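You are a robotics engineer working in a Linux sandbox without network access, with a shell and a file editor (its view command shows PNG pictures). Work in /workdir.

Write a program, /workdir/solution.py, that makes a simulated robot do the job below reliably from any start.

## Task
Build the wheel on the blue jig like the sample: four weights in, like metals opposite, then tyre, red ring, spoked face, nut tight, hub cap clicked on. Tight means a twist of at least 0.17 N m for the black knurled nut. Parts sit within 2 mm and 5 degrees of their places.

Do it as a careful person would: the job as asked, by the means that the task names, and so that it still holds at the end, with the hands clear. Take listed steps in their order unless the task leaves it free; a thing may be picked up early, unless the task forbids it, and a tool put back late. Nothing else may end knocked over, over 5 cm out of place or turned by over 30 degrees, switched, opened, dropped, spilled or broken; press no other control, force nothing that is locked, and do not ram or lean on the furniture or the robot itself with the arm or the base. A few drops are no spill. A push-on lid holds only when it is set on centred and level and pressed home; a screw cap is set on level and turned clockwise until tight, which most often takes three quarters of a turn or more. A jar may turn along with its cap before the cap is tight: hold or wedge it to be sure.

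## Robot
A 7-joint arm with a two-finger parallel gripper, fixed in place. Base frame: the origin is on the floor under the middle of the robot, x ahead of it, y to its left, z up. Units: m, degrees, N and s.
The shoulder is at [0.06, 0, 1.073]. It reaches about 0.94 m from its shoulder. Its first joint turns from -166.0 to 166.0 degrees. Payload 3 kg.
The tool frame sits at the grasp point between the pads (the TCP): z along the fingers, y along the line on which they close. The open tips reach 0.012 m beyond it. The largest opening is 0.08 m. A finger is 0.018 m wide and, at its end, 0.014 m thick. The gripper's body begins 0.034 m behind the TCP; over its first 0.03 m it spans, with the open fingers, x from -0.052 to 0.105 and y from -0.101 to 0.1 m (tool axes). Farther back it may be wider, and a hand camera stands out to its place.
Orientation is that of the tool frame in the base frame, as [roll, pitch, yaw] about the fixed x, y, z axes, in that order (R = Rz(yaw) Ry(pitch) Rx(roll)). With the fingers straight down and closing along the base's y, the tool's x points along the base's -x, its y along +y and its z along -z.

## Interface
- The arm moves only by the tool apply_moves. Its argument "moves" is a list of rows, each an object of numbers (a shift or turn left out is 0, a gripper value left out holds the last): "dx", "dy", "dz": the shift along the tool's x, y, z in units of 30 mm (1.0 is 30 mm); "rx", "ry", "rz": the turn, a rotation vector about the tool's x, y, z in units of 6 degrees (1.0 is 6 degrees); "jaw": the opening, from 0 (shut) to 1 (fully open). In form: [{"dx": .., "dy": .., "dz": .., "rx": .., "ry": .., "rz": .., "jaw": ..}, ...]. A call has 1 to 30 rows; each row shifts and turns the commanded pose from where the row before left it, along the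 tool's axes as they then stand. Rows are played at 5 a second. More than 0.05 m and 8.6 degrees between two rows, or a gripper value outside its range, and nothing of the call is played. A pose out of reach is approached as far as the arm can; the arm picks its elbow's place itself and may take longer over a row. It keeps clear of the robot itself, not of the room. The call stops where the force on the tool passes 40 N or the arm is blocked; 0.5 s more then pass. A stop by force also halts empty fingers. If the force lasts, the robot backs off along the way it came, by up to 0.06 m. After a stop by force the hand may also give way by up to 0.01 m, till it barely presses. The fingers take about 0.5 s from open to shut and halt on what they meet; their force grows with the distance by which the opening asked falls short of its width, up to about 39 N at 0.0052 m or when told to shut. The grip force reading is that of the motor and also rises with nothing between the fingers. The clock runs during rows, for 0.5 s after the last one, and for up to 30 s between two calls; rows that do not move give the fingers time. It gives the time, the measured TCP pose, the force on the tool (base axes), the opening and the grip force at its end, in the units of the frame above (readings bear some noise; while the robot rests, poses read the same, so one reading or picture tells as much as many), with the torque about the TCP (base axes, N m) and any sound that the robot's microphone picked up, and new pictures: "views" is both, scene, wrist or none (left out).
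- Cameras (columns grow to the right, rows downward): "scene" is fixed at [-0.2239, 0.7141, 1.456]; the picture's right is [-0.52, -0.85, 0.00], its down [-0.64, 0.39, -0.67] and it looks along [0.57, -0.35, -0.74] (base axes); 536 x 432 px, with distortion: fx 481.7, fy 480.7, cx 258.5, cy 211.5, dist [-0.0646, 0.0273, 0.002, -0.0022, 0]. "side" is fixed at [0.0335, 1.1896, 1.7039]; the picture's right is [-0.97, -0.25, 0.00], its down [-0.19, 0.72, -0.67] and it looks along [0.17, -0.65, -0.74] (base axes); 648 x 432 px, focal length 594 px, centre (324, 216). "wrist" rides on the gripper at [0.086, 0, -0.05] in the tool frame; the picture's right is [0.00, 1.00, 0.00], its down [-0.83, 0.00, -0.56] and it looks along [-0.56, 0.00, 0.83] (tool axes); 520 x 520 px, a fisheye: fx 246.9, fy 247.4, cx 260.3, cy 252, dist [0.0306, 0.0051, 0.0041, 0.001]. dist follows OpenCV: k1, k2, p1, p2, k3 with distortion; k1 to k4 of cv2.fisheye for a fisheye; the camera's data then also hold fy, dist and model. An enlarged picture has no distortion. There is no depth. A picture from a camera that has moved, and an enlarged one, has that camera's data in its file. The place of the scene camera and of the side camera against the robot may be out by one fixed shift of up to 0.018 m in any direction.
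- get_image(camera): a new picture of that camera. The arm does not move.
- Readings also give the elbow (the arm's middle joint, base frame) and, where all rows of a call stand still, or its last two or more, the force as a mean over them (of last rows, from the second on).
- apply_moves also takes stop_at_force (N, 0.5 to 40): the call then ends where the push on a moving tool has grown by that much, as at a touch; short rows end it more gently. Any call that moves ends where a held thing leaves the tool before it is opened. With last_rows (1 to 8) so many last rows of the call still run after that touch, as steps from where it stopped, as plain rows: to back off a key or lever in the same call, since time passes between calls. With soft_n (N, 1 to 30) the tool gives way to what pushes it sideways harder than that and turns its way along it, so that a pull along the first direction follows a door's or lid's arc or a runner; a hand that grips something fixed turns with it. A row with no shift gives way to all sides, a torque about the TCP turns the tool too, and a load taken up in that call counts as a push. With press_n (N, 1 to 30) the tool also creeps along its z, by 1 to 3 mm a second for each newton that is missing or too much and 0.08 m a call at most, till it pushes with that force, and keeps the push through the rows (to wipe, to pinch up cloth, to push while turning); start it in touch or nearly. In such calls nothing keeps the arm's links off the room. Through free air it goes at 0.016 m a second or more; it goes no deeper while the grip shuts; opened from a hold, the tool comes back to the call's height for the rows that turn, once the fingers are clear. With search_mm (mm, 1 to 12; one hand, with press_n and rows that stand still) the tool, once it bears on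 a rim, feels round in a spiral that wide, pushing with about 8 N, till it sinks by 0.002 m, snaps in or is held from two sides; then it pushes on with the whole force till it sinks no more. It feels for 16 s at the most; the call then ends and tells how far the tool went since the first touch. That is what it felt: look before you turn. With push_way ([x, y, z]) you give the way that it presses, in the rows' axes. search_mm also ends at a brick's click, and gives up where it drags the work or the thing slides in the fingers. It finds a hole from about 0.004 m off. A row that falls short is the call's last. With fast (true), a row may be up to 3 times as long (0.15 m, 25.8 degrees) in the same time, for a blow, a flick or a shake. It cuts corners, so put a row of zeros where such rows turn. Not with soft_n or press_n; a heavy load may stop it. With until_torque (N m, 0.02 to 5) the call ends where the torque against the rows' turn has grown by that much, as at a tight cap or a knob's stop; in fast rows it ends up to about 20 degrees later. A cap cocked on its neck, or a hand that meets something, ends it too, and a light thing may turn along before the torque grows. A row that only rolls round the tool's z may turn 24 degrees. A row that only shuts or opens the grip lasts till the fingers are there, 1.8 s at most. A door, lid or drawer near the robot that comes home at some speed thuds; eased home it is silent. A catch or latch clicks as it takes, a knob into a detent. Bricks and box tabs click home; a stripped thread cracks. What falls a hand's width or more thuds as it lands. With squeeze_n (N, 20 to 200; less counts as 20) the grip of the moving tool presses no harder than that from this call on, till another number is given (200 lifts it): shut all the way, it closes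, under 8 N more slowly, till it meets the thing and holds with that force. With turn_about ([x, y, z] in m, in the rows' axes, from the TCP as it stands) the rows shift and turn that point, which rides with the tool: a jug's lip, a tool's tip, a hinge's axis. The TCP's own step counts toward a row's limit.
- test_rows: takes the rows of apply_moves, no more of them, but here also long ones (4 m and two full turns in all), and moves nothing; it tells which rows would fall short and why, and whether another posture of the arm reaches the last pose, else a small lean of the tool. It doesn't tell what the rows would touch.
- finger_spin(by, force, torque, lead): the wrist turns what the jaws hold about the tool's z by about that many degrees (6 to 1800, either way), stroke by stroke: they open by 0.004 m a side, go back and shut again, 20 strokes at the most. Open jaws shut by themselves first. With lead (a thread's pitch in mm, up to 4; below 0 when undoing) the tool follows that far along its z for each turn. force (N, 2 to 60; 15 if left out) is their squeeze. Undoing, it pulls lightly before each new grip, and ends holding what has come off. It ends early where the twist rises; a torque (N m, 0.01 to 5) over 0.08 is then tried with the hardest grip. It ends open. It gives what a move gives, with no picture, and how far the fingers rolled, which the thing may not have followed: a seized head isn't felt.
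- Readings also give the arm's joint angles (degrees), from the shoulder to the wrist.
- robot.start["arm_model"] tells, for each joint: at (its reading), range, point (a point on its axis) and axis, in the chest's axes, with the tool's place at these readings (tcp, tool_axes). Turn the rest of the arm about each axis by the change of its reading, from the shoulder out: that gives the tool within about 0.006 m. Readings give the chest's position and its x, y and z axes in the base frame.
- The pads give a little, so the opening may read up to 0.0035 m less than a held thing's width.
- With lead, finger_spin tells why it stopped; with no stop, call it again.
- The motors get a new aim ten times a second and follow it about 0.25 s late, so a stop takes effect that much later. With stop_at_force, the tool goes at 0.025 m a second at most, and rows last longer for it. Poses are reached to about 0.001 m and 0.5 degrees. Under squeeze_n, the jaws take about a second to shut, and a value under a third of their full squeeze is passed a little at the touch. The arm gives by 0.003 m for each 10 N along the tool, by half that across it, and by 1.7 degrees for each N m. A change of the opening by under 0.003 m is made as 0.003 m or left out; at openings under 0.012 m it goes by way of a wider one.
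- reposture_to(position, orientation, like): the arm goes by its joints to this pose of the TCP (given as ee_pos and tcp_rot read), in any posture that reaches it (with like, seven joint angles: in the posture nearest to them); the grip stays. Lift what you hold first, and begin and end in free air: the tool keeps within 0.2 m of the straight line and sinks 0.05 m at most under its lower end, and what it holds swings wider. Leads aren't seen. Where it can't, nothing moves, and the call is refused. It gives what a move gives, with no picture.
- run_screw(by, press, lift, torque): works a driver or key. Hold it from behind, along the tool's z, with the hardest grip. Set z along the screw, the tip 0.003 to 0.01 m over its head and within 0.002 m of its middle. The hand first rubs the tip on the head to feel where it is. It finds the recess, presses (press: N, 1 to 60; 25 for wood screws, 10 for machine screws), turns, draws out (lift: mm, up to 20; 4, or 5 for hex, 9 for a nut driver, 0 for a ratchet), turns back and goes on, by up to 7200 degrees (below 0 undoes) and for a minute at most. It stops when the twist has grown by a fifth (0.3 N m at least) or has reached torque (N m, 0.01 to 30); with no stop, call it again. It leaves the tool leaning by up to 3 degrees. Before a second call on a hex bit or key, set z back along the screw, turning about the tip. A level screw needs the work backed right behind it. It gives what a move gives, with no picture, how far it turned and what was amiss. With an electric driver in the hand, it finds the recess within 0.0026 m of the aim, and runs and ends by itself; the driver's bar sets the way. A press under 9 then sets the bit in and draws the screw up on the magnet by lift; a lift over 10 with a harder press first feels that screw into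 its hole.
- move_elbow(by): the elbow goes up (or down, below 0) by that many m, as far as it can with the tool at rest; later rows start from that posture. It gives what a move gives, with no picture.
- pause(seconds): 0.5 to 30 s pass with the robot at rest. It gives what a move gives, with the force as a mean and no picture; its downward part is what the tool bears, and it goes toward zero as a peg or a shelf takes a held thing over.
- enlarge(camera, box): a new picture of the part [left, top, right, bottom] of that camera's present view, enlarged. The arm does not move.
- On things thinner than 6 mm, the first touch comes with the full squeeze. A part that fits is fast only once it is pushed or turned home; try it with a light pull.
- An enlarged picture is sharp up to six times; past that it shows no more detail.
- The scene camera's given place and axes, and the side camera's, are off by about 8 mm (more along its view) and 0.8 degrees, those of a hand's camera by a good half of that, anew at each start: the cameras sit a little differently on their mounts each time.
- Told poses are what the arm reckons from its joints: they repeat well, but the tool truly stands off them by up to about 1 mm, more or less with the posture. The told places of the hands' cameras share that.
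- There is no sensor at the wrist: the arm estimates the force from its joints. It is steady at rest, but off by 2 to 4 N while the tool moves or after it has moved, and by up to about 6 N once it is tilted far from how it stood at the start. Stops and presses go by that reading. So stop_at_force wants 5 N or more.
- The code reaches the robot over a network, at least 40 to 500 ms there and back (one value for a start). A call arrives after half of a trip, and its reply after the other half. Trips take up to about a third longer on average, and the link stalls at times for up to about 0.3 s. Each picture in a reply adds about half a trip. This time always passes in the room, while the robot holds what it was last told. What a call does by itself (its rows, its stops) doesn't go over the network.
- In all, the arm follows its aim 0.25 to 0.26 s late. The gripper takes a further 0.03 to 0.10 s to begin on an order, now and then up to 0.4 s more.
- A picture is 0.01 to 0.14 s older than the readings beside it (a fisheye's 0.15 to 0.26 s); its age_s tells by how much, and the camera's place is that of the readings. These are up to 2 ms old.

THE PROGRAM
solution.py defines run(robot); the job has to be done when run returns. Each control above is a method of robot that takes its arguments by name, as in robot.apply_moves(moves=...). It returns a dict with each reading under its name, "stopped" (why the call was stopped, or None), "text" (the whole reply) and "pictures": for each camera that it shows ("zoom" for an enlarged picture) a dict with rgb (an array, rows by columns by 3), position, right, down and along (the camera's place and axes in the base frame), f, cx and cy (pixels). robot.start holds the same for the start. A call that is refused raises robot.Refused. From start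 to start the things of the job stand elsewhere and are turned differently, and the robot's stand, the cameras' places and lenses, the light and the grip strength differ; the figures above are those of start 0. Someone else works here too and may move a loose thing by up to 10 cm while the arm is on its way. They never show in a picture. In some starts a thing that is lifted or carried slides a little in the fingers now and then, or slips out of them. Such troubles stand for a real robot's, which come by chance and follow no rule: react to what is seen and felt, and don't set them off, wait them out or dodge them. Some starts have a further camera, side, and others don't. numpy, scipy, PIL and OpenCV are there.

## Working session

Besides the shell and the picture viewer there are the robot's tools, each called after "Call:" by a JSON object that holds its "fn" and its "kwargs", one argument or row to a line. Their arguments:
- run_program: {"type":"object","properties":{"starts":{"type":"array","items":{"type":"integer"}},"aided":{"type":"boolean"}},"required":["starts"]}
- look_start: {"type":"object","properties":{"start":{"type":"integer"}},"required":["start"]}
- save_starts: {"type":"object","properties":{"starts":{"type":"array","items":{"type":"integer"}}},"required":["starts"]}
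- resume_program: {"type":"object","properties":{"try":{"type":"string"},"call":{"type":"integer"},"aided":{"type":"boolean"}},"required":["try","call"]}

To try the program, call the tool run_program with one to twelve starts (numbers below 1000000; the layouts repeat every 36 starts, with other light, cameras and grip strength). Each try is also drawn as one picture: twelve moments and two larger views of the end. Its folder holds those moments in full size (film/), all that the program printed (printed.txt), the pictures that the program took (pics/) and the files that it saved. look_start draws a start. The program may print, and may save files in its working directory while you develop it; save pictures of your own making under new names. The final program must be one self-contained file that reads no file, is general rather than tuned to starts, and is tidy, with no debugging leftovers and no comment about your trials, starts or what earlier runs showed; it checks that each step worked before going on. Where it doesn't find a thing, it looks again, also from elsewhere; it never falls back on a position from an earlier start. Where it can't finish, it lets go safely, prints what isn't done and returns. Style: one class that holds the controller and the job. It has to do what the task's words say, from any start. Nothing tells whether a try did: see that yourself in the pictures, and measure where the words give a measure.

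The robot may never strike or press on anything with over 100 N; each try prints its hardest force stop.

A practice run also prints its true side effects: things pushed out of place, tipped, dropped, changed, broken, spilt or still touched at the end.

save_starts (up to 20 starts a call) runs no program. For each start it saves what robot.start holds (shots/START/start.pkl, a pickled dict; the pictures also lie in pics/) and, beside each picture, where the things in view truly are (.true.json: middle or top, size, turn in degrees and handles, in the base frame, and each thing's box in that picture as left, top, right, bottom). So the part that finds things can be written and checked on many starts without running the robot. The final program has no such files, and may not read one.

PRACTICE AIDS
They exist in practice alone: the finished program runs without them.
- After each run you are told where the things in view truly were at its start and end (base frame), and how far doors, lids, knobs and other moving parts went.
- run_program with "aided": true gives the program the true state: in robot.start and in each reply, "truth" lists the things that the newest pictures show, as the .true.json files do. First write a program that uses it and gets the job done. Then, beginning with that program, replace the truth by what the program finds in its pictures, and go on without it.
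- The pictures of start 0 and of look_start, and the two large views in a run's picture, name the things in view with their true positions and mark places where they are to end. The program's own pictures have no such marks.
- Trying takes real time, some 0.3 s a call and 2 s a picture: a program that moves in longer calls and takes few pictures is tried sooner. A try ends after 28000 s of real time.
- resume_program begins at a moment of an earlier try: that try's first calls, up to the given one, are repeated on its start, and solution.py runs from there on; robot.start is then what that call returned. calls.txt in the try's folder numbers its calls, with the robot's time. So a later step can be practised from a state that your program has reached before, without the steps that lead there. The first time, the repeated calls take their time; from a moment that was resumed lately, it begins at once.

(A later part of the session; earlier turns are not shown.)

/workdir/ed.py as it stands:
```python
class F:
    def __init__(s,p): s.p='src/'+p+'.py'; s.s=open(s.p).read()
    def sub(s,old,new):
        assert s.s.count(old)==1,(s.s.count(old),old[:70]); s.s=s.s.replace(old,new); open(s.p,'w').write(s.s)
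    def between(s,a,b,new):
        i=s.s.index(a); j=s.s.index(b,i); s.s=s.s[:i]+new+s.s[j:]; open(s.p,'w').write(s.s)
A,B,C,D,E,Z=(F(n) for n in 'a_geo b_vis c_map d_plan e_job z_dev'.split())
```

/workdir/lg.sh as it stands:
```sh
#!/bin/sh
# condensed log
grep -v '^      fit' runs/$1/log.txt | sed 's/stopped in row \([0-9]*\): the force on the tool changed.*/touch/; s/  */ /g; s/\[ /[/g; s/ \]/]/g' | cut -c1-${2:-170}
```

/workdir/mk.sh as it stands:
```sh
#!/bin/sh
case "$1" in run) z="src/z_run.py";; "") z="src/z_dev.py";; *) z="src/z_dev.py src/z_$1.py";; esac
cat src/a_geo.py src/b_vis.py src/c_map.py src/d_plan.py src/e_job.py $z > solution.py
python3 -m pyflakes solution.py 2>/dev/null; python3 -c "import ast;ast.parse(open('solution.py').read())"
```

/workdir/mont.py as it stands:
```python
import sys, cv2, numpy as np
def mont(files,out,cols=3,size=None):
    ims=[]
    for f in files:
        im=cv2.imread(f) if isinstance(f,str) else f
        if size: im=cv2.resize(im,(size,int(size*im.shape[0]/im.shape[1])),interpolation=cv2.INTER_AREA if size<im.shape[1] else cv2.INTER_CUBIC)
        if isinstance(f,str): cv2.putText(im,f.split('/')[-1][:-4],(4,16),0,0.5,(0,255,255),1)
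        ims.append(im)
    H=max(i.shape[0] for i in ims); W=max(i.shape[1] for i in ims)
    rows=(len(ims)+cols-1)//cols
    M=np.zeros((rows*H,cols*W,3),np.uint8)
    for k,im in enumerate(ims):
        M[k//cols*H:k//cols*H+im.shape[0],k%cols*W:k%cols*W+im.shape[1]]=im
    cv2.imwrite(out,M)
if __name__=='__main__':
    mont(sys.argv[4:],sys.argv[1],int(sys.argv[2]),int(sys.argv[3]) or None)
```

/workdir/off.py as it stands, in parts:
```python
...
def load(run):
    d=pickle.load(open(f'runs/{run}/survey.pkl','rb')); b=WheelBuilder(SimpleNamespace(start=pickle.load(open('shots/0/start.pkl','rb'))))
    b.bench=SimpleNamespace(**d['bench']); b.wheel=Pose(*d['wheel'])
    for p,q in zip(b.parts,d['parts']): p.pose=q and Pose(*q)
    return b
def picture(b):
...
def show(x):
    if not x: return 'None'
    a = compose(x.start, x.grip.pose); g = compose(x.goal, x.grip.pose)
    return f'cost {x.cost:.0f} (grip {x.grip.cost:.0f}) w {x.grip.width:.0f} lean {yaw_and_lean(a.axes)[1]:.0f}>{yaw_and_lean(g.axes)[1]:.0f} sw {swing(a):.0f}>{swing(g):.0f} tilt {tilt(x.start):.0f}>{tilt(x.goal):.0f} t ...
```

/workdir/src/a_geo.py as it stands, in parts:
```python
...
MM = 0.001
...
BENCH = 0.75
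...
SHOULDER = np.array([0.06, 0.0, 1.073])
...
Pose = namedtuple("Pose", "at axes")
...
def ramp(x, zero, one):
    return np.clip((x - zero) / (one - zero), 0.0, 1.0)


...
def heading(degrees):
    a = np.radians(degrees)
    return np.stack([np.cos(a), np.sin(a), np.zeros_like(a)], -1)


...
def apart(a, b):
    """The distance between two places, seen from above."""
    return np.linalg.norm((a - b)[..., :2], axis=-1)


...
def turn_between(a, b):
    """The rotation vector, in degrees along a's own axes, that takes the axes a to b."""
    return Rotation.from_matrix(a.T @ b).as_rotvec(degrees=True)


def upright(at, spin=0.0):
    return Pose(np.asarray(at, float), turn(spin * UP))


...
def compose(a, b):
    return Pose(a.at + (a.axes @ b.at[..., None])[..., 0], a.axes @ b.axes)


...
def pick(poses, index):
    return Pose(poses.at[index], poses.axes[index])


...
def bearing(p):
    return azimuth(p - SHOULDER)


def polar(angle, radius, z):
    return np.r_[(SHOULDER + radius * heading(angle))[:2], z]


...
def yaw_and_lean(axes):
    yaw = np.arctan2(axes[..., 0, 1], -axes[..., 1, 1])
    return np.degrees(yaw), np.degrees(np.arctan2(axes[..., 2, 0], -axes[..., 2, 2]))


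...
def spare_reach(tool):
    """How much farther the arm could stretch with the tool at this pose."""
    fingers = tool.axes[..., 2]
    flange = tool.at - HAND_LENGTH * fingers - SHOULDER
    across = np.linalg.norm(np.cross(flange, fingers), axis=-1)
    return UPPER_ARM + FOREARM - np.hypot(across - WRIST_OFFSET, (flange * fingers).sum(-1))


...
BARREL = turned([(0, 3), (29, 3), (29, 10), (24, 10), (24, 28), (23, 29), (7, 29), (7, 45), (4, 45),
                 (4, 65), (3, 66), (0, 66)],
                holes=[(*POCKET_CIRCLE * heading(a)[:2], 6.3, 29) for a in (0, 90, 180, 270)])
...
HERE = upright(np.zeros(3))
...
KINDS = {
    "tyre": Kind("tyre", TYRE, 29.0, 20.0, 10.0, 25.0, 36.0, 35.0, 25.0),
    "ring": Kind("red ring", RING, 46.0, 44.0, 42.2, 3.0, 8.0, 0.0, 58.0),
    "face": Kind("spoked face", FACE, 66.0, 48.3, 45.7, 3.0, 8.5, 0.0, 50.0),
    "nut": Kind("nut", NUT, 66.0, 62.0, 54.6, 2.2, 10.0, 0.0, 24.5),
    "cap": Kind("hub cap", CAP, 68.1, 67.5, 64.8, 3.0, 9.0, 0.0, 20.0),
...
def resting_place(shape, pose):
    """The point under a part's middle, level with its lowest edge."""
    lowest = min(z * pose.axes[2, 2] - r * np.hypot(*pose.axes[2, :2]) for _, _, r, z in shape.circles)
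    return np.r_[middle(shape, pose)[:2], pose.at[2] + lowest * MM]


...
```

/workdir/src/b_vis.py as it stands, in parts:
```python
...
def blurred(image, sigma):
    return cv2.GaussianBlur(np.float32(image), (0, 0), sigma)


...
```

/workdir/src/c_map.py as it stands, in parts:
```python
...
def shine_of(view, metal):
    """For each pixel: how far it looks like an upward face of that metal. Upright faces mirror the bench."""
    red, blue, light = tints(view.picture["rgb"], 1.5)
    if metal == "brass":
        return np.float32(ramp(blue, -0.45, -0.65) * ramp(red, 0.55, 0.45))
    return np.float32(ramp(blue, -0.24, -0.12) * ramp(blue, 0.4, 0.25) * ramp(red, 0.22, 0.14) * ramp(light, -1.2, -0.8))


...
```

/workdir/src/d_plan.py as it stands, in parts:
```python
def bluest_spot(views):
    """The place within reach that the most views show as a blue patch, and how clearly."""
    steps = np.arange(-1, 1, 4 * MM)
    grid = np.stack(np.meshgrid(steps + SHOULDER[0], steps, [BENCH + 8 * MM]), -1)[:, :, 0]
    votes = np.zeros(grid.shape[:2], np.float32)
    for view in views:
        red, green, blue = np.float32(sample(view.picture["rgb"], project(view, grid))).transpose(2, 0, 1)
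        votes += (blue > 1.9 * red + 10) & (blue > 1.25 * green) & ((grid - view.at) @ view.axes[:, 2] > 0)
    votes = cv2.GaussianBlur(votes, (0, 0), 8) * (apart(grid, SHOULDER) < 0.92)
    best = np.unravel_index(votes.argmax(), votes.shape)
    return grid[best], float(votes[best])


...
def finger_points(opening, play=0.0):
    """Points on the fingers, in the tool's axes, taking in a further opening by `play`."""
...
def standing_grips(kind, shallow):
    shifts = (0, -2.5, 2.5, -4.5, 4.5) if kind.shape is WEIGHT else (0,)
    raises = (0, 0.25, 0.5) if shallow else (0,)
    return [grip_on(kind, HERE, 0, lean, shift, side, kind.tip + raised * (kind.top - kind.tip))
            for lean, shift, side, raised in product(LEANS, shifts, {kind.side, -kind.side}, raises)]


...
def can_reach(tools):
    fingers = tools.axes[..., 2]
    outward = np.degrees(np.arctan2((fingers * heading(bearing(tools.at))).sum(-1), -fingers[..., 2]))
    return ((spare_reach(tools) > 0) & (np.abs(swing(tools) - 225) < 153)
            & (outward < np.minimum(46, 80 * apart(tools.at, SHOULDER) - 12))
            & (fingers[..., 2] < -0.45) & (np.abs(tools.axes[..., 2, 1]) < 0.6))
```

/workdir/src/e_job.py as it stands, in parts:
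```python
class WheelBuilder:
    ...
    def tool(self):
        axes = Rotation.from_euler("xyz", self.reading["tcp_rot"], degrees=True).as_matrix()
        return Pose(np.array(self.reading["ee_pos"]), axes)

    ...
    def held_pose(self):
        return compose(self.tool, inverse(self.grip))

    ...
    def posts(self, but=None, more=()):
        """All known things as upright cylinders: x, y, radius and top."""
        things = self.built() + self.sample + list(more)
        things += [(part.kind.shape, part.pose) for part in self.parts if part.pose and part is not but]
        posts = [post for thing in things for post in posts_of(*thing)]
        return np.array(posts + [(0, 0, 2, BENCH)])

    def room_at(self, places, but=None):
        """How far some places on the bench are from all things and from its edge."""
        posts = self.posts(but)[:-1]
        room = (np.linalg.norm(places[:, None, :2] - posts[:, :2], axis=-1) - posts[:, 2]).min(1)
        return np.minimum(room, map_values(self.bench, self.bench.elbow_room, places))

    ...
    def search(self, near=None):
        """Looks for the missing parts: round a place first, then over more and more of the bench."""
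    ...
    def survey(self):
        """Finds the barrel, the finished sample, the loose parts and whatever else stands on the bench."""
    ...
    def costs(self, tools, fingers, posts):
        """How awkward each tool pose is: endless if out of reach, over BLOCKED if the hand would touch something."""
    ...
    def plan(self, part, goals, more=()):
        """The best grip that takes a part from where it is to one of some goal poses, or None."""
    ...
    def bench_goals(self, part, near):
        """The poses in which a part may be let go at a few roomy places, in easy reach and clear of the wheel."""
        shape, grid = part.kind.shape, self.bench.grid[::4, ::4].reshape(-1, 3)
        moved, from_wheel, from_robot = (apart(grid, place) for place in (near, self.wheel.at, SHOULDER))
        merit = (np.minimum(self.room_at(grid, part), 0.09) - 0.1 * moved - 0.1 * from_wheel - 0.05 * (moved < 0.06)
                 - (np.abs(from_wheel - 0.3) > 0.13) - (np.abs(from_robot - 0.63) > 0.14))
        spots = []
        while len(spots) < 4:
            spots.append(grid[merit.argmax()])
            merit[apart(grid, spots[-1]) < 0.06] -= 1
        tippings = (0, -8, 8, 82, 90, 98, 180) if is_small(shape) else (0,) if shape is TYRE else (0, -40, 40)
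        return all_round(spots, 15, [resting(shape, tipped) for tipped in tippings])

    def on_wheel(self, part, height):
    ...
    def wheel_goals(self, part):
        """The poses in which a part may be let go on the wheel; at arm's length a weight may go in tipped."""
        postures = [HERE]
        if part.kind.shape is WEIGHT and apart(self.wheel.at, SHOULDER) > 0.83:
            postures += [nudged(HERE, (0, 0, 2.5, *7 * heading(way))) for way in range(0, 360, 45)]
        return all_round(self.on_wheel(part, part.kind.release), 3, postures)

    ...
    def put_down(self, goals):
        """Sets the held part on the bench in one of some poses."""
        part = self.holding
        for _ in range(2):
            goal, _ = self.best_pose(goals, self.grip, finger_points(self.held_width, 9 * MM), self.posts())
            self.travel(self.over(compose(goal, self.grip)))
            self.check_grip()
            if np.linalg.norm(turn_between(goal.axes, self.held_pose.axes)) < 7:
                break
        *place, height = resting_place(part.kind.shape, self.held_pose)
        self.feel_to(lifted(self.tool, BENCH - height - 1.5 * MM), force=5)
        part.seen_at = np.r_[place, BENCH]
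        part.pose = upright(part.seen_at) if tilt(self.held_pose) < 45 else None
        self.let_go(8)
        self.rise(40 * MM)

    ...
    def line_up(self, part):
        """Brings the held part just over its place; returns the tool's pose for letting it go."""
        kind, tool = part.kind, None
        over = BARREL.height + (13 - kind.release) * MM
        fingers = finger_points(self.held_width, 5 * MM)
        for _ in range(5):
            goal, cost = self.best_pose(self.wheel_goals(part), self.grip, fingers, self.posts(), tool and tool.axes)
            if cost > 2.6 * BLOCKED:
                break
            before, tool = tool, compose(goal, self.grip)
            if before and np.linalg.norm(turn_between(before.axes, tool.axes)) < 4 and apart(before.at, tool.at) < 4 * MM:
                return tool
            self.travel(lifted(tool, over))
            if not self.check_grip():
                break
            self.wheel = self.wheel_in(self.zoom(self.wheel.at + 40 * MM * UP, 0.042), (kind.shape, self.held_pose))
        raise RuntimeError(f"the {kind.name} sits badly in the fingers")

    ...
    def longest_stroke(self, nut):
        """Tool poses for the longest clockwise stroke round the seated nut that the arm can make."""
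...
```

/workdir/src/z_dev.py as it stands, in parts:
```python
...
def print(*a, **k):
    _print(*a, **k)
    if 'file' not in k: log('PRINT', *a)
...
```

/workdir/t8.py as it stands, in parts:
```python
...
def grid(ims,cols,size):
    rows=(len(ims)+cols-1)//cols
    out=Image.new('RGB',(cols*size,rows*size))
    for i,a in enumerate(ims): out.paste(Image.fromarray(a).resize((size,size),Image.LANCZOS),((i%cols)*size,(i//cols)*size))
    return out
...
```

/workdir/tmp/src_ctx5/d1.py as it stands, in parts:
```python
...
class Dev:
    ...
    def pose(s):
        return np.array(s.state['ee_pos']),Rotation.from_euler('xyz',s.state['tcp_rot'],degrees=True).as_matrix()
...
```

```bash
cd /workdir && sh lg.sh 067_start198 170 | head -70; sh lg.sh 067_start200 150 | sed -n '/fit_part tyre/,/fit_part ring/p' | head -70
```

```text
 sight tyre 14 -> [285.7 484.9 750.] t0 0.6273
 sight tyre 14 -> [286. 485.2 750.] t0 0.6531
 sight ring 14 -> [7.6 585.4 750.] t0 0.7377
 sight ring 14 -> [6.9 585.9 750.] t0 0.716
 sight face 14 -> [110. 614.1 750.] t0 0.7293
 sight face 14 -> [109.6 614.5 750.] t0 0.7059
 sight nut 14 -> [122.7 534.1 752.4] t0 0.5445
 sight nut 14 -> [122.5 534.7 750.] t0 0.5316
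 sight cap 14 -> [476.2 600. 750.] t0 0.8431
 sight cap 14 -> [476.4 599.6 750.] t0 0.8885
 sight brass 14 -> [299.9 599. 750.] t0 0.8039
 sight brass 14 -> [300. 599.2 750.] t0 0.7712
 sight brass 14 -> [229.2 583.2 750.] t0 0.8182
 sight brass 14 -> [229.2 583.3 750.] t0 0.8293
 sight steel 14 -> [307.3 657. 753.5] t0 0.8535
 sight steel 14 -> [307.1 657.1 753.2] t0 0.9095
 sight steel 14 -> [282.2 687.3 750.] t0 0.8373
 sight steel 14 -> [282. 687.6 750.] t0 0.9057
wheel [394.2 619. 765.7] 0.703 0
 plan steel -> cost 1 w 12 held 10.1 lean 0>0 roll 0 sw 248>208 tilt 0>0
 plan steel -> cost 2 w 12 held 10.1 lean 0>0 roll 0 sw 248>208 tilt 0>0
 plan steel -> cost 4 w 12 held 9.9 lean 17>17 roll 0 sw 344>209 tilt 0>0
 plan steel -> cost 4 w 12 held 9.9 lean 17>17 roll 0 sw 344>209 tilt 0>0
 plan cap -> cost 0 w 20 held 5.9 lean 0>0 roll 0 sw 302>301 tilt 0>0
 plan cap -> cost 4 w 20 held 3.3 lean 10>10 roll 0 sw 146>301 tilt 0>0
110s c79 > fit_part brass
 plan brass -> cost 1 w 12 held 10.1 lean 0>0 roll 0 sw 285>300 tilt 0>0
 sight brass 8 -> [300.7 599.3 750.] t0 0.9033
FOUND brass [-0.1 -0.2 -0.] t0.4 f35 TRUE [16.7 0.7 28.4] t0 err [-0.8 -0.9 -0.5]
130s c99 > fit_part brass
 plan brass -> cost 1 w 12 held 10.1 lean 0>0 roll 0 sw 299>297 tilt 0>0
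 sight brass 8 -> [229.6 583.6 750.] t0 0.8515
FOUND brass [-0.4 0.3 -0.] t0.1 f42 TRUE [-16. 1.1 28.3] t0 err [-0.4 -0.7 -0.3]
151s c119 > fit_part steel
 plan steel -> cost 2 w 12 held 10.1 lean 0>0 roll 0 sw 248>208 tilt 0>0
 sight steel 8 -> [307.2 657.1 753.7] t0 0.6625
FOUND steel [-0.3 -0.1 -0.1] t0.2 f50 TRUE [1.1 16.8 28.3] t0 err [-1.3 -0.9 -0.4]
174s c139 > fit_part steel
 plan steel -> cost 4 w 12 held 9.9 lean 17>17 roll 0 sw 344>209 tilt 0>0
 sight steel 8 -> [282.4 686.9 750.] t0 0.6881
 c142 {} at [285.7 691.6 801.1] F [0.2, -0.8, 2.6] T [-0.13, 0.14, 0.12] w 0.0213 0.0 touch
 c143 {'stop_at_force': 10} at [285.2 691.4 800.] F [-0.3, -1.8, 4.5] T [0.03, 0.01, -0.12] w 0.0213 0.0 touch
PRINT Trying again: the hand met something beside the steel weight
185s c146 > fit_part steel
185s c146 > search 
 sight steel 14 -> [281.8 687.4 750.] t0 0.8433
 sight steel 14 -> [282.1 687.4 750.] t0 0.9004
FOUND steel [-111.7 84.2 -30.7] t0.0 f53 TRUE [-110.9 68.8 -2.7] t0 err [-0.9 -0.6 0.]
 plan steel -> cost 6 w 12 held 10.1 lean 0>0 roll 0 sw 250>209 tilt 0>0
 sight steel 8 -> [282.5 687.2 750.] t0 0.8332
 c155 {} at [285.7 684.2 782.8] F [0.2, -0.7, -0.6] T [-0.15, 0.06, 0.12] w 0.0209 0.1 touch
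 c156 {'stop_at_force': 10} at [286.6 684.8 782.7] F [-0.7, -0.7, 0.6] T [0.04, 0.03, 0.01] w 0.0209 0.2 touch
PRINT Trying again: the hand met something beside the steel weight
205s c159 > fit_part steel
205s c159 > search 
 sight steel 14 -> [281.5 687.8 750.] t0 0.8485
 sight steel 14 -> [282.3 687.5 750.] t0 0.9049
FOUND steel [-111.5 84.2 -30.7] t0.0 f56 TRUE [-110.9 68.8 -2.7] t0 err [-0.7 -0.5 0.]
 plan steel -> cost 9 w 12 held 4.4 lean 10>10 roll 0 sw 242>209 tilt 0>0
 sight steel 8 -> [282.3 687.2 750.] t0 0.7793
FOUND steel [0.2 0.2 -0.] t0.2 f64 TRUE [0.9 -15.2 28.3] t0 err [-0.7 -0.6 -0.3]
237s c184 > fit_part tyre
 plan tyre -> cost 8 w 25 held 9.4 lean 17>17 roll 0 sw 300>300 tilt 0>0
 sight tyre 8 -> [285.9 484.8 750.] t0 0.5517
FOUND tyre [-0.2 -0.1 -0.1] t0.1 f73 TRUE [0.9 0.8 28.3] t0 err [-1.1 -0.9 -0.3]
258s c203 > fit_part ring
 plan ring -> cost 6 w 58 held 5.0 lean 0>0 roll 0 sw 299>301 tilt 0>0
 sight ring 8 -> [7.5 585.9 750.] t0 0.8016
FOUND ring [-0.4 -0.6 -0.2] t0.2 f81 TRUE [0.4 0.8 46.4] t0 err [-0.7 -1.4 -0.4]
281s c222 > fit_part face
422s c222 > fit_part tyre
 plan tyre -> cost 8 w 25 held 9.4 lean 17>17 roll 0 sw 300>301 tilt 0>0
 sight tyre 8 -> [410.6 521.5 750.] t0 0.6644
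 c228 {} at [486.6 614.6 882.6] F [0.1, -0.6, -0.5] T [-0.21, -0.03, -0.13] w 0.0 23.3 stopped in row 4: the held thing left the tool; the commanded p
PRINT Trying again: the tyre slipped out of the fingers
440s c232 > fit_part tyre
 changed [-27.5 -35. 57.] 0.41
455s c240 > search 
 sight tyre 14 -> [456.4 554.9 750.] t0 0.7435
 sight tyre 14 -> [456.6 555.5 750.] t0 0.7065
FOUND tyre [-88.5 -63. -25.7] t0.0 f88 TRUE [-89.1 -61.5 2.3] t0 err [0.6 -1.5 0.]
 plan tyre -> cost 8 w 25 held 9.4 lean 17>17 roll 0 sw 300>300 tilt 0>0
 sight tyre 8 -> [456.7 555.4 750.] t0 0.6364
 c251 {} at [452. 521.1 880.9] F [0.0, -0.3, -1.0] T [-0.18, -0.1, -0.27] w 0.0 25.1 stopped in row 2: the held thing left the tool; the commanded pos
PRINT Trying again: the tyre slipped out of the fingers
485s c255 > fit_part tyre
485s c255 > search 
 sight tyre 14 -> [466.8 443.8 750.] t0 0.7651
 sight tyre 14 -> [466.8 444.5 750.] t0 0.7822
FOUND tyre [-78.3 -174. -25.7] t0.0 f91 TRUE [-78.1 -172.5 2.3] t180 err [-0.2 -1.5 0.]
 plan tyre -> cost 8 w 25 held 9.4 lean 17>17 roll 0 sw 301>300 tilt 0>0
 sight tyre 8 -> [466.9 443.9 750.] t0 0.5642
 c267 {} at [526. 551.7 879.9] F [-0.8, -0.5, -0.9] T [-0.07, -0.22, 0.0] w 0.0 24.7 stopped in row 5: the held thing left the tool; the commanded pos
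PRINT Trying again: the tyre slipped out of the fingers
514s c271 > fit_part tyre
 changed [-12.5 -42.5 57.] 0.49
528s c279 > search 
 sight tyre 14 -> [511.5 506.3 750.] t0 0.7524
 sight tyre 14 -> [511.6 506.7 750.] t0 0.6908
FOUND tyre [-33.5 -111.8 -25.7] t0.0 f101 TRUE [-34.1 -110.5 2.3] t180 err [0.6 -1.3 0.]
 plan tyre -> cost 8 w 25 held 9.4 lean 17>17 roll 0 sw 301>300 tilt 0>0
 sight tyre 8 -> [511.6 506.6 750.] t0 0.5994
 GRIP moved True [-0.5 1.4 -4.6] 1.7 f104
 c295 {} at [539.6 583.1 845.4] F [-0.5, -0.8, -1.0] T [-0.05, -0.01, -0.04] w 0.024 32.7 touch
 c296 {} at [539.4 583.4 834.8] F [0.8, -1.5, -0.8] T [-0.29, 0.1, -0.03] w 0.024 33.4 touch
 is_in False [0.2 -0.2 4.2] 0.1
 c298 {'press_n': 8} at [535.3 584. 828.5] F [-0.4, 0.5, -2.3] T [-0.21, -0.13, -0.1] w 0.024 33.3 stopped in row 10: it sank and bears again, or is h
 is_in False [-4.1 0.5 -2.] 0.1
 GRIP moved True [3.7 0.5 -5.7] 9.0 f111
 GRIP moved False [0. -0. 0.] 0.0 f114
PRINT Trying again: the tyre sits badly in the fingers
580s c305 > put_down 
596s c313 > fit_part tyre
 plan tyre -> cost 8 w 25 held 9.4 lean 17>17 roll 0 sw 299>300 tilt 0>0
 sight tyre 8 -> [364.4 576. 750.] t0 0.5901
 GRIP moved True [2.1 -0.7 0.9] 0.7 f118
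FOUND tyre [0.2 -0.6 -0.1] t0.1 f125 TRUE [-0.1 1.5 28.3] t180 err [0.4 -2.1 -0.4]
628s c332 > fit_part ring
```

```bash
cd /workdir && sh lg.sh 067_start207 170 | sed -n '90,175p'; python3 - <<'EOF'
exec(open('off.py').read())
print(open('off.py').read())
EOF
```

```text
 plan steel -> cost 40 w 12 held 10.1 lean -31>51 roll -0 sw 205>305 tilt 90>8
402s c205 > put_down 
 c209 {} at [168.5 616.7 772.6] F [-1.3, -1.4, 0.9] T [0.13, -0.15, 0.18] w 0.0106 22.8 touch
 move_away -> True
 plan steel -> cost 10 w 12 held 8.1 lean 10>17 roll 0 sw 298>377 tilt 0>7
 sight steel 8 -> [177.2 619.9 750.] t0 0.7064
 is_in True [-0.2 -0.6 2.2] 7.1
FOUND steel [-0.1 0.5 -0.] t0.5 f84 TRUE [0.1 -17.7 28.3] t0 err [-0.3 2.2 -0.3]
452s c232 > fit_part tyre
 plan tyre -> None
452s c232 > move_away tyre
 plan tyre -> cost 0 w 25 held 11.2 lean 0>0 roll 0 sw 302>297 tilt 0>0
 sight tyre 8 -> [417. 608.7 750.] t0 0.5713
460s c236 > put_down 
 move_away -> True
 plan tyre -> None
470s c242 > move_away tyre
 plan tyre -> cost 0 w 25 held 11.2 lean 0>0 roll 0 sw 300>299 tilt 0>0
 sight tyre 8 -> [381.6 668.6 750.] t0 0.5675
477s c246 > put_down 
 c250 {} at [417.8 643. 788.] F [1.6, 0.1, -0.5] T [-0.08, 0.12, 0.16] w 0.0243 23.0 touch
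 move_away -> True
 plan tyre -> None
487s c252 > move_away tyre
 plan tyre -> cost 0 w 25 held 11.2 lean 0>0 roll 0 sw 302>297 tilt 0>0
 sight tyre 8 -> [418.6 607.9 750.] t0 0.5964
494s c256 > put_down 
 move_away -> True
 plan tyre -> None
504s c262 > move_away tyre
 plan tyre -> cost 0 w 25 held 11.2 lean 0>0 roll 0 sw 300>299 tilt 0>0
 sight tyre 8 -> [381.7 669.6 750.] t0 0.5481
512s c266 > put_down 
 move_away -> True
 plan tyre -> None
522s c272 > move_away tyre
 plan tyre -> cost 0 w 25 held 11.2 lean 0>0 roll 0 sw 302>297 tilt 0>0
 sight tyre 8 -> [419.8 608.3 750.] t0 0.5644
528s c276 > put_down 
 move_away -> True
 plan tyre -> None
538s c282 > move_away tyre
 plan tyre -> cost 0 w 25 held 11.2 lean 0>0 roll 0 sw 301>299 tilt 0>0
 sight tyre 8 -> [381.9 657.4 750.] t0 0.5815
545s c286 > put_down 
 GRIP moved True [-2.2 -0.7 -1.2] 0.6 f96
 move_away -> True
PRINT Trying again: no grip takes the tyre to the wheel
561s c295 > fit_part tyre
 plan tyre -> None
561s c295 > move_away tyre
 plan tyre -> cost 0 w 25 held 11.2 lean 0>0 roll 0 sw 302>297 tilt 0>0
 sight tyre 8 -> [418.2 608.2 750.] t0 0.588
568s c299 > put_down 
 move_away -> True
 plan tyre -> None
578s c305 > move_away tyre
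 plan tyre -> cost 0 w 25 held 11.2 lean 0>0 roll 0 sw 300>299 tilt 0>0
 sight tyre 8 -> [382.7 669.9 750.] t0 0.5711
585s c309 > put_down 
 move_away -> True
 plan tyre -> None
595s c315 > move_away tyre
 plan tyre -> cost 0 w 25 held 11.2 lean 0>0 roll 0 sw 302>297 tilt 0>0
 sight tyre 8 -> [418.3 608.9 750.] t0 0.5805
602s c319 > put_down 
 c323 {} at [382.1 632.5 787.] F [1.7, -1.6, 1.7] T [-0.08, 0.05, 0.1] w 0.0239 23.1 touch
 move_away -> True
 plan tyre -> None
612s c325 > move_away tyre
 plan tyre -> cost 0 w 25 held 11.2 lean 0>0 roll 0 sw 300>299 tilt 0>0
 sight tyre 8 -> [381.9 668.5 750.] t0 0.5825
619s c329 > put_down 
 c333 {} at [418.1 642.9 787.3] F [1.4, -0.6, -0.1] T [0.09, 0.11, -0.02] w 0.0243 22.7 touch
 move_away -> True
 plan tyre -> None
629s c335 > move_away tyre
 plan tyre -> cost 0 w 25 held 11.2 lean 0>0 roll 0 sw 302>297 tilt 0>0
 sight tyre 8 -> [419.5 608.3 750.] t0 0.5897
636s c339 > put_down 
 move_away -> True
 plan tyre -> None
646s c345 > move_away tyre
 plan tyre -> cost 0 w 25 held 11.2 lean 0>0 roll 0 sw 300>299 tilt 0>0
 sight tyre 8 -> [382.1 668.6 750.] t0 0.5883
653s c349 > put_down 
import glob, pickle, sys
exec(''.join(open('src/'+f+'.py').read() for f in ('a_geo','b_vis','c_map','d_plan','e_job')))
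from mont import mont
np.set_printoptions(precision=1, suppress=True, linewidth=200)
def loadf(f):
    d=pickle.load(open(f,'rb')); pic=dict(d['pic'],rgb=cv2.imdecode(d['pic']['rgb'],1)); v=View(pic,*d['cam'])
    tool=Pose(*d['tool']); return d,v,(lambda p: is_finger(tool,d['opening'],p))
def sightings(run):
    out=[]
    for i in range(5):
        try: d,v,scr=loadf(f'runs/{run}/f{i:03d}.pkl')
        except FileNotFoundError: break
        if d['q']>0.5 and abs(d['group'][0][0]-BARREL.height)<1e-6: out.append((v,Pose(*d['pose'])))
    return out
def errs_of(run):
    errs=[]
    for l in open(f'runs/{run}/log.txt'):
        if l.startswith('FOUND') and 'err' in l:
            e=np.array([float(x) for x in l.split('err [')[1].split(']')[0].split()])
            if np.abs(e).max()<5: errs.append(e)
    return np.array(errs)
def load(run):
    d=pickle.load(open(f'runs/{run}/survey.pkl','rb')); b=WheelBuilder(SimpleNamespace(start=pickle.load(open('shots/0/start.pkl','rb'))))
    b.bench=SimpleNamespace(**d['bench']); b.wheel=Pose(*d['wheel'])
    for p,q in zip(b.parts,d['parts']): p.pose=q and Pose(*q)
    return b
def picture(b):
    h=b.bench.heights; im=np.zeros(h.shape+(3,),np.uint8)+60
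    cols={16:(0,200,0),24:(0,200,200),34:(0,140,255),46:(0,0,255),60:(200,0,200),80:(255,0,0),110:(255,200,0),160:(255,255,255)}
    for k,c in cols.items(): im[np.abs(h/MM-k)<0.5]=c
    im[(b.bench.elbow_room==0)&(h==0)]=20
    im=cv2.resize(im,None,fx=3,fy=3,interpolation=cv2.INTER_NEAREST); o=b.bench.grid[0,0,:2]
    for x,y,r,t in b.posts()[:-1]: cv2.circle(im,tuple(np.int32((np.array([x,y])-o)/MM)),int(r/MM),(255,255,255),1)
    cv2.circle(im,tuple(np.int32((SHOULDER[:2]-o)/MM)),890,(150,150,150),1)
    c=np.int32((b.wheel.at[:2]-o)/MM); im=cv2.copyMakeBorder(im,600,600,600,600,0)
    return im[c[1]+600-300:c[1]+600+300,c[0]+600-450:c[0]+600+250][::-1].copy()
def show(x):
    if not x: return 'None'
    a = compose(x.start, x.grip.pose); g = compose(x.goal, x.grip.pose)
    return f'cost {x.cost:.0f} (grip {x.grip.cost:.0f}) w {x.grip.width:.0f} lean {yaw_and_lean(a.axes)[1]:.0f}>{yaw_and_lean(g.axes)[1]:.0f} sw {swing(a):.0f}>{swing(g):.0f} tilt {tilt(x.start):.0f}>{tilt(x.goal):.0f} to {x.goal.at[:2]/MM}'
```

View /workdir/runs/067_start207/film.png

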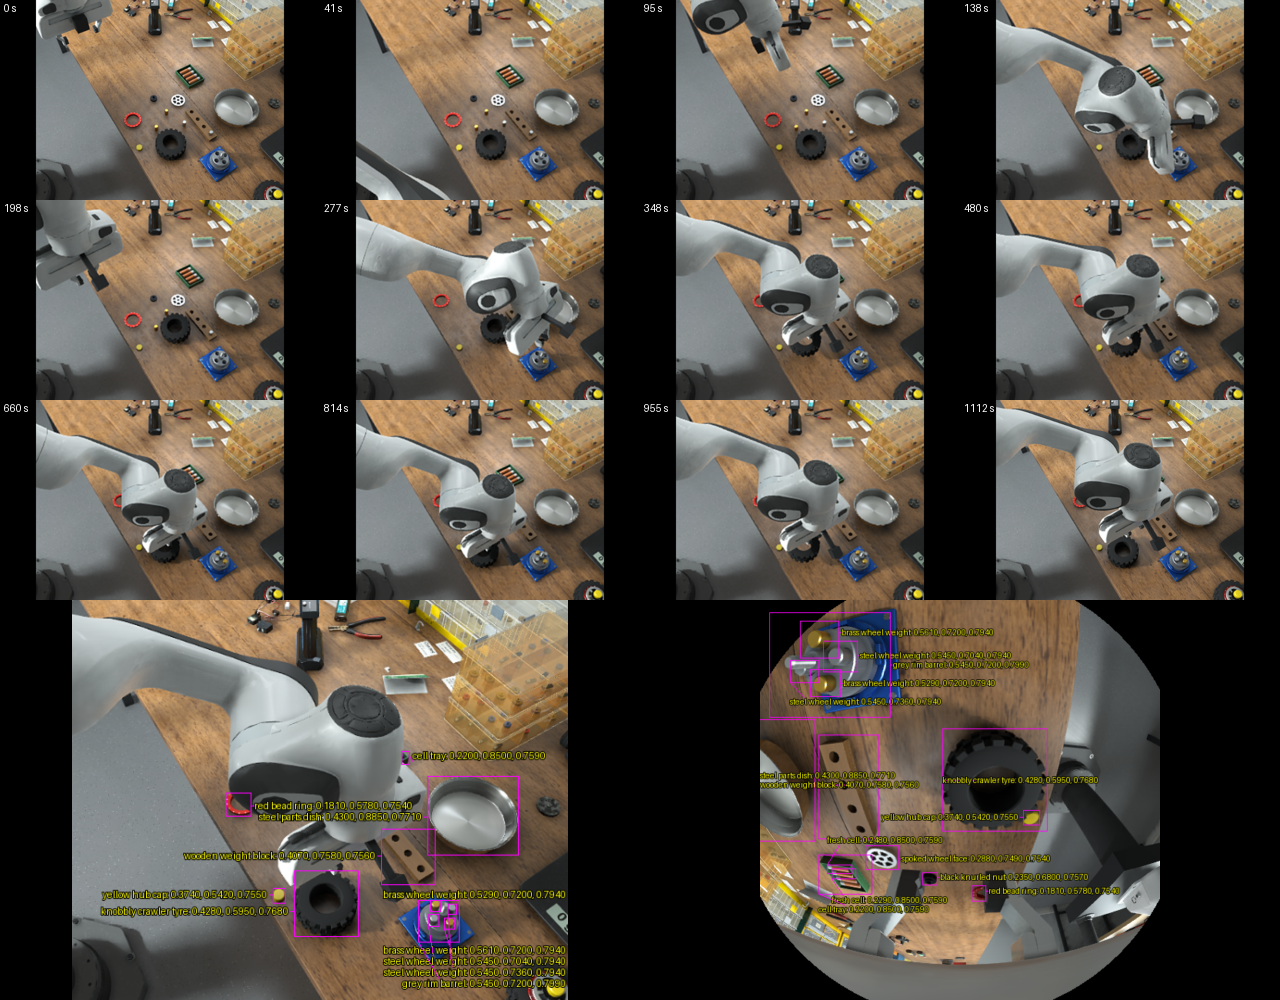

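```bash
cd /workdir && cat > t54.py <<'EOF'
exec(open('off.py').read())
b=load('067_start207')
cv2.imwrite('m.png',picture(b))
t=b.parts[4]
print(show(b.plan(t,b.wheel_goals(t))))
goals=b.wheel_goals(t)
for g in standing_grips(t.kind,False):
    tools=compose(goals,g.pose)
    c=b.costs(tools,finger_points(g.width*MM,4*MM),b.posts(t))
    print(round(yaw_and_lean(g.pose.axes)[1]),g.pose.at/MM,round(g.cost,1),round(c.min(),1),round(spare_reach(tools).max()/MM,1), can_reach(tools).sum())
EOF
python3 t54.py
```

```text
None
0 [ 0. 35. 37.] 0.0 inf -28.0 0
0 [  0. -35.  37.] 0.0 inf -28.0 0
10 [ 0.  35.  38.4] 0.8 inf -14.4 0
10 [  0.  -35.   38.4] 0.8 inf -14.4 0
17 [ 0.  35.  39.1] 2.3 inf 1.8 0
17 [  0.  -35.   39.1] 2.3 1287.6 1.8 9
24 [ 0.  35.  39.6] 4.2 1098.9 17.4 10
24 [  0.  -35.   39.6] 4.2 1098.8 17.4 25
28 [ 0.  35.  39.8] 5.6 1408.0 25.4 13
28 [  0.  -35.   39.8] 5.6 1408.0 25.4 27
32 [ 0.  35.  39.9] 7.1 1408.0 32.4 15
32 [  0.  -35.   39.9] 7.1 1408.0 32.4 28
36 [ 0. 35. 40.] 9.0 1408.0 38.4 17
36 [  0. -35.  40.] 9.0 1408.0 38.4 28
40 [ 0. 35. 40.] 11.2 1408.0 43.4 18
40 [  0. -35.  40.] 11.2 1408.0 43.4 28
-15 [ 0.  35.  38.9] 3.0 inf -2.9 0
-15 [  0.  -35.   38.9] 3.0 inf -2.9 0
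-24 [ 0.  35.  39.6] 6.2 1099.1 17.4 25
-24 [  0.  -35.   39.6] 6.2 1098.9 17.4 24
-30 [ 0.  35.  39.9] 8.8 1408.2 29.0 30
-30 [  0.  -35.   39.9] 8.8 1408.1 29.0 30
-35 [ 0. 35. 40.] 11.4 1408.2 37.0 33
-35 [  0. -35.  40.] 11.4 1408.1 37.0 33
-40 [ 0. 35. 40.] 14.5 1408.1 43.4 35
-40 [  0. -35.  40.] 14.5 1408.1 43.4 35
```

View /workdir/m.png

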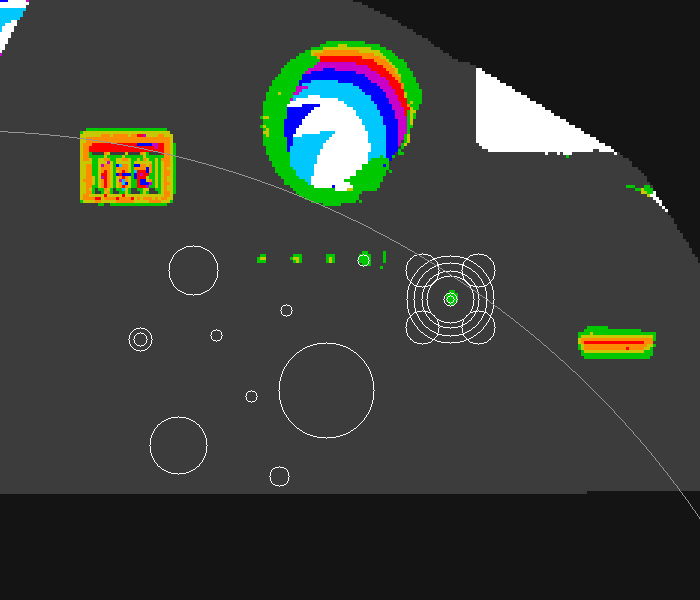

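```bash
cd /workdir && python3 - <<'EOF'
from ed import *
D.sub('''cv2.GaussianBlur(votes, (0, 0), 8)''','''blurred(votes, 8)''') if 'cv2.GaussianBlur(votes' in D.s else None
EOF
grep -n "GaussianBlur" src/[a-e]_*.py; tail -c 300 src/c_map.py; head -5 src/d_plan.py
```

```text
src/b_vis.py:40:    return cv2.GaussianBlur(np.float32(image), (0, 0), sigma)
 be a little wider.
    skyline = cv2.dilate(np.minimum(heights, 0.08), np.ones((11, 11)))
    return SimpleNamespace(grid=grid, heights=heights, skyline=skyline, rims=np.minimum(skyline, 0.046),
                           room=room_round(heights > 0), elbow_room=room_round((heights > 0) | ~bench))


def bluest_spot(views):
    """The place within reach that the most views show as a blue patch, and how clearly."""
    steps = np.arange(-1, 1, 4 * MM)
```

```bash
cd /workdir && python3 - <<'EOF'
from ed import *
C.sub('''    return np.float32(ramp(blue, -0.24, -0.12) * ramp(blue, 0.4, 0.25) * ramp(red, 0.22, 0.14) * ramp(light, -1.2, -0.8))
''','''    neutral = ramp(blue, -0.24, -0.12) * ramp(blue, 0.4, 0.25) * ramp(red, 0.22, 0.14)
    return np.float32(neutral * ramp(light, -1.2, -0.8))
''')
E.sub('''            if before and np.linalg.norm(turn_between(before.axes, tool.axes)) < 4 and apart(before.at, tool.at) < 4 * MM:
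''','''            if before and angle_between(before, tool) < 4 and apart(before.at, tool.at) < 4 * MM:
''')
E.sub('''np.linalg.norm(turn_between(goal.axes, self.held_pose.axes)) < 7''','''angle_between(goal, self.held_pose) < 7''')
A.sub('''def upright(at, spin=0.0):''','''def angle_between(a, b):
    """By how many degrees two poses are turned against each other."""
    return np.linalg.norm(turn_between(a.axes, b.axes))


def upright(at, spin=0.0):''')
EOF
cat > t55.py <<'EOF'
exec(open('off.py').read())
import re,collections
from multiprocessing import Pool
runs={}
for d in sorted(glob.glob('runs/0[56]*_start*/survey.pkl')):
    runs[int(re.search(r'start(\d+)',d).group(1))%36]=d.split('/')[1]
rel=float(sys.argv[1])
KINDS['tyre']=KINDS['tyre']._replace(release=rel)
def job(k):
    b=load(runs[k]); r=apart(b.wheel.at,SHOULDER)
    if r<0.80: return None
    out=[]
    w0=b.wheel
    for dr in (0,4,8):
        b.wheel=Pose(w0.at+dr*MM*heading(bearing(w0.at)),w0.axes); b.stack=[(BARREL,HERE)]
        for p in b.parts: p.pose=None
        row=[]
        for p in b.parts:
            p.pose=upright(polar(bearing(w0.at)+18,0.62,BENCH))
            pl=b.plan(p,b.wheel_goals(p)); row.append(f'{pl.cost:.0f}/{yaw_and_lean(pl.grip.pose.axes)[1]:.0f}' if pl else 'NONE')
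            p.pose=compose(b.wheel,p.seat)
            if p.key=='nut':
                try: row.append(f's{len(b.longest_stroke(p))}')
                except RuntimeError: row.append('sNONE')
            b.stack.append((p.kind.shape,p.seat))
        out.append(f'{k:2d} {r:.3f}+{dr} '+' '.join(row))
    return '\n'.join(out)
print(len(runs))
for o in Pool(4).map(job,sorted(runs)):
    if o: print(o)
EOF
nproc; time python3 t55.py 20
```

```text
2
36
 5 0.839+0 11/17 9/10 8/24 6/10 8/17 9/17 8/17 4/17 s15 4/17
 5 0.839+4 13/24 9/10 8/24 6/10 8/17 9/17 8/17 4/17 s14 4/17
 5 0.839+8 14/24 10/10 9/24 7/10 8/17 9/17 8/17 4/17 s13 4/17
14 0.841+0 11/24 8/10 9/-24 7/-15 8/17 9/17 8/17 4/17 s15 4/17
14 0.841+4 13/24 8/10 10/-24 7/-15 8/17 9/17 8/17 4/17 s14 4/17
14 0.841+8 13/24 9/10 11/24 7/-15 8/17 9/17 8/17 4/17 s13 4/17
26 0.861+0 20/24 11/17 14/-30 9/17 9/17 11/24 10/24 6/24 s10 6/24
26 0.861+4 21/32 11/17 15/-35 9/10 10/17 11/24 10/24 6/24 s12 6/24
26 0.861+8 24/28 12/17 16/-35 9/10 NONE 11/24 11/24 6/24 s10 6/24
27 0.869+0 24/28 11/24 18/-35 10/10 NONE 11/24 11/24 6/24 s10 6/24
27 0.869+4 26/28 12/17 20/-30 11/10 NONE 12/28 11/28 7/24 s10 7/24
27 0.869+8 29/32 12/17 22/-35 11/17 NONE 12/28 12/28 8/28 s10 8/28
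real	1m25.452s
user	2m41.947s
sys	0m2.346s
```

```bash
cd /workdir && sed -i 's/if r<0.80/if r<0.85/' t55.py && python3 t55.py 21 && python3 t55.py 22
```

```text
36
26 0.861+0 20/24 11/17 14/-30 9/17 8/17 11/24 10/24 6/24 s10 6/24
26 0.861+4 21/32 11/17 15/-35 9/10 9/17 11/24 10/24 6/24 s12 6/24
26 0.861+8 24/28 12/17 16/-35 9/10 10/24 11/24 11/24 6/24 s10 6/24
27 0.869+0 24/28 11/24 18/-35 10/10 10/24 11/24 11/24 6/24 s10 6/24
27 0.869+4 26/28 12/17 20/-30 11/10 10/24 12/28 11/28 7/24 s10 7/24
27 0.869+8 29/32 12/17 22/-35 11/17 10/24 12/28 12/28 8/28 s10 8/28
36
26 0.861+0 20/24 11/17 14/-30 9/17 8/17 11/24 10/24 6/24 s10 6/24
26 0.861+4 21/32 11/17 15/-35 9/10 9/17 11/24 10/24 6/24 s12 6/24
26 0.861+8 24/28 12/17 16/-35 9/10 9/24 11/24 11/24 6/24 s10 6/24
27 0.869+0 24/28 11/24 18/-35 10/10 9/24 11/24 11/24 6/24 s10 6/24
27 0.869+4 26/28 12/17 20/-30 11/10 9/24 12/28 11/28 7/24 s10 7/24
27 0.869+8 29/32 12/17 22/-35 11/17 9/24 12/28 12/28 8/28 s10 8/28
```

```bash
cd /workdir && python3 - <<'EOF'
from ed import *
A.sub('''TYRE, 29.0, 20.0, 10.0''','''TYRE, 29.0, 21.5, 10.0''')
E.between('''        moved, from_wheel, from_robot = (apart(grid, place)''','''        tippings =''','''        moved, from_wheel, from_robot = (apart(grid, place) for place in (near, self.wheel.at, SHOULDER))
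        room = self.room_at(grid, part)
        merit = (np.minimum(room, 0.09) - 0.1 * moved - 0.1 * from_wheel - 0.05 * (moved < 0.06)
                 - 3 * (room < shape.radius + 0.015) - (from_wheel < 0.17) - (np.abs(from_robot - 0.63) > 0.14)
                 - (np.abs(bearing(grid) + 20) > 120))
        spots, least = [], merit.max() - 0.5
        while len(spots) < 4 and merit.max() > least:
            spots.append(grid[merit.argmax()])
            merit[apart(grid, spots[-1]) < 0.06] -= 1
''')
EOF
cat > t56.py <<'EOF'
exec(open('off.py').read())
import re
runs={}
for d in sorted(glob.glob('runs/0[56]*_start*/survey.pkl')):
    runs[int(re.search(r'start(\d+)',d).group(1))%36]=d.split('/')[1]
for k in sorted(runs):
    b=load(runs[k]); row=[]
    for p in (b.parts[0],b.parts[4]):
        g=b.bench_goals(p,p.pose.at)
        pl=np.unique(np.round([resting_place(p.kind.shape,pick(g,i)) for i in range(len(g.at))],3),axis=0)
        row.append(' '.join(f'{r/MM:.0f}/{apart(q,p.pose.at)/MM:.0f}/{bearing(q):.0f}' for r,q in zip(b.room_at(pl,p),pl)))
    print(k,f'{bearing(b.wheel.at):.0f}',' | '.join(row))
EOF
python3 t56.py
```

```text
0 62 89/266/97 94/219/97 93/181/96 70/347/47 | 93/267/96 65/64/73 72/64/66 70/258/47
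1 57 92/265/89 93/218/87 52/134/70 54/61/67 | 99/328/90 91/291/87 88/63/67 60/228/45
2 63 93/258/95 65/256/48 66/316/44 81/383/54 | 93/223/95 65/241/48 66/298/44 81/309/54
3 60 90/232/96 89/228/94 65/156/86 52/78/79 | 91/365/100 91/360/98 89/338/94 65/245/86
4 62 93/154/100 92/132/100 91/147/98 95/98/96 | 91/303/98 96/297/96 89/62/72 69/244/47
5 66 98/226/98 91/197/93 36/60/80 57/353/55 | 98/303/98 91/249/93 69/62/78 78/17/75
6 63 96/273/99 93/307/98 89/220/96 67/134/88 | 96/315/99 93/330/98 89/276/96 67/193/88
7 57 98/245/92 100/213/91 90/209/90 92/183/88 | 100/343/91 90/326/90 92/321/88 62/66/66
8 63 98/271/99 89/259/100 89/220/96 54/100/82 | 89/281/96 63/61/78 90/34/71 68/282/50
9 64 74/250/92 55/141/82 51/92/77 69/279/49 | 74/272/92 60/175/85 60/74/75 69/249/49
10 55 92/280/87 62/148/75 57/157/73 63/278/41 | 90/332/91 92/299/87 62/197/75 63/261/41
11 65 144/300/100 95/307/97 95/236/97 92/251/95 | 144/362/100 95/355/97 93/309/96 92/306/95
12 60 92/307/96 69/121/77 51/155/76 65/306/41 | 92/290/96 71/127/79 95/67/73 65/289/41
13 68 61/143/97 50/68/91 38/63/82 74/423/52 | 61/220/97 63/41/84 65/64/83 74/312/52
14 59 99/216/92 90/238/91 90/170/89 49/61/72 | 138/369/94 96/334/92 90/321/91 90/316/89
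15 60 156/201/99 98/154/96 99/176/94 95/120/92 | 98/308/96 99/308/94 95/263/92 66/298/46
16 68 108/313/99 89/253/94 69/237/56 69/290/52 | 99/277/99 89/227/94 69/250/56 69/309/52
17 65 92/316/98 93/288/96 39/147/80 66/314/53 | 84/313/100 91/321/97 92/294/97 66/243/53
18 62 56/170/81 52/120/75 64/245/47 63/301/44 | 64/231/91 75/64/72 63/225/47 65/285/44
19 57 90/228/94 94/213/92 96/195/91 72/65/80 | 96/354/93 96/350/91 71/232/81 61/64/62
20 52 91/318/82 94/299/82 42/71/63 60/242/39 | 91/278/82 94/284/82 62/61/61 60/243/39
21 65 91/307/98 48/78/83 37/65/75 71/307/53 | 71/337/99 91/375/98 65/26/70 71/215/53
22 65 78/282/99 35/68/82 38/67/80 65/329/52 | 78/277/99 60/62/77 90/17/73 65/287/52
23 60 94/244/91 77/185/86 80/125/81 69/288/47 | 94/278/91 77/227/86 80/175/81 69/245/47
24 63 100/252/99 96/210/99 92/199/96 44/81/75 | 96/307/99 92/297/96 69/247/50 69/307/46
25 58 93/209/95 90/185/91 53/61/77 61/75/71 | 111/340/97 99/339/96 90/282/91 73/92/69
26 63 90/351/97 89/364/96 73/283/87 57/224/84 | 115/366/100 90/345/97 89/321/96 73/218/87
27 56 96/264/88 105/232/85 91/228/84 90/192/81 | 97/353/87 105/305/85 91/295/84 90/267/81
28 65 94/284/100 89/256/100 90/229/99 68/328/53 | 89/333/100 90/303/99 63/63/74 68/251/53
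29 7 97/194/46 94/148/43 97/184/46 52/77/26 | 93/372/47 108/396/47 94/375/43 65/215/-6
30 14 91/239/55 131/287/57 90/247/51 51/101/31 | 91/318/55 90/305/51 71/69/27 63/249/-1
31 65 96/327/100 91/315/96 67/101/81 69/248/53 | 99/338/100 91/308/96 67/141/81 69/237/53
32 55 96/297/89 56/107/71 53/158/74 66/262/42 | 101/355/92 93/369/90 94/333/89 66/227/42
33 52 144/228/87 87/200/81 90/183/82 92/170/80 | 147/344/86 87/297/81 90/307/82 92/284/80
34 52 92/333/85 94/306/83 40/77/64 60/247/39 | 121/328/87 92/288/85 94/301/83 60/259/39
35 14 99/284/57 93/242/52 88/263/53 67/319/-1 | 93/321/52 88/357/53 67/229/-1 61/289/-5
```

```bash
cd /workdir && sh mk.sh; awk 'length>120 {print FILENAME": "FNR": "length}' src/[a-e]_*.py
```

```text
(no output)
```

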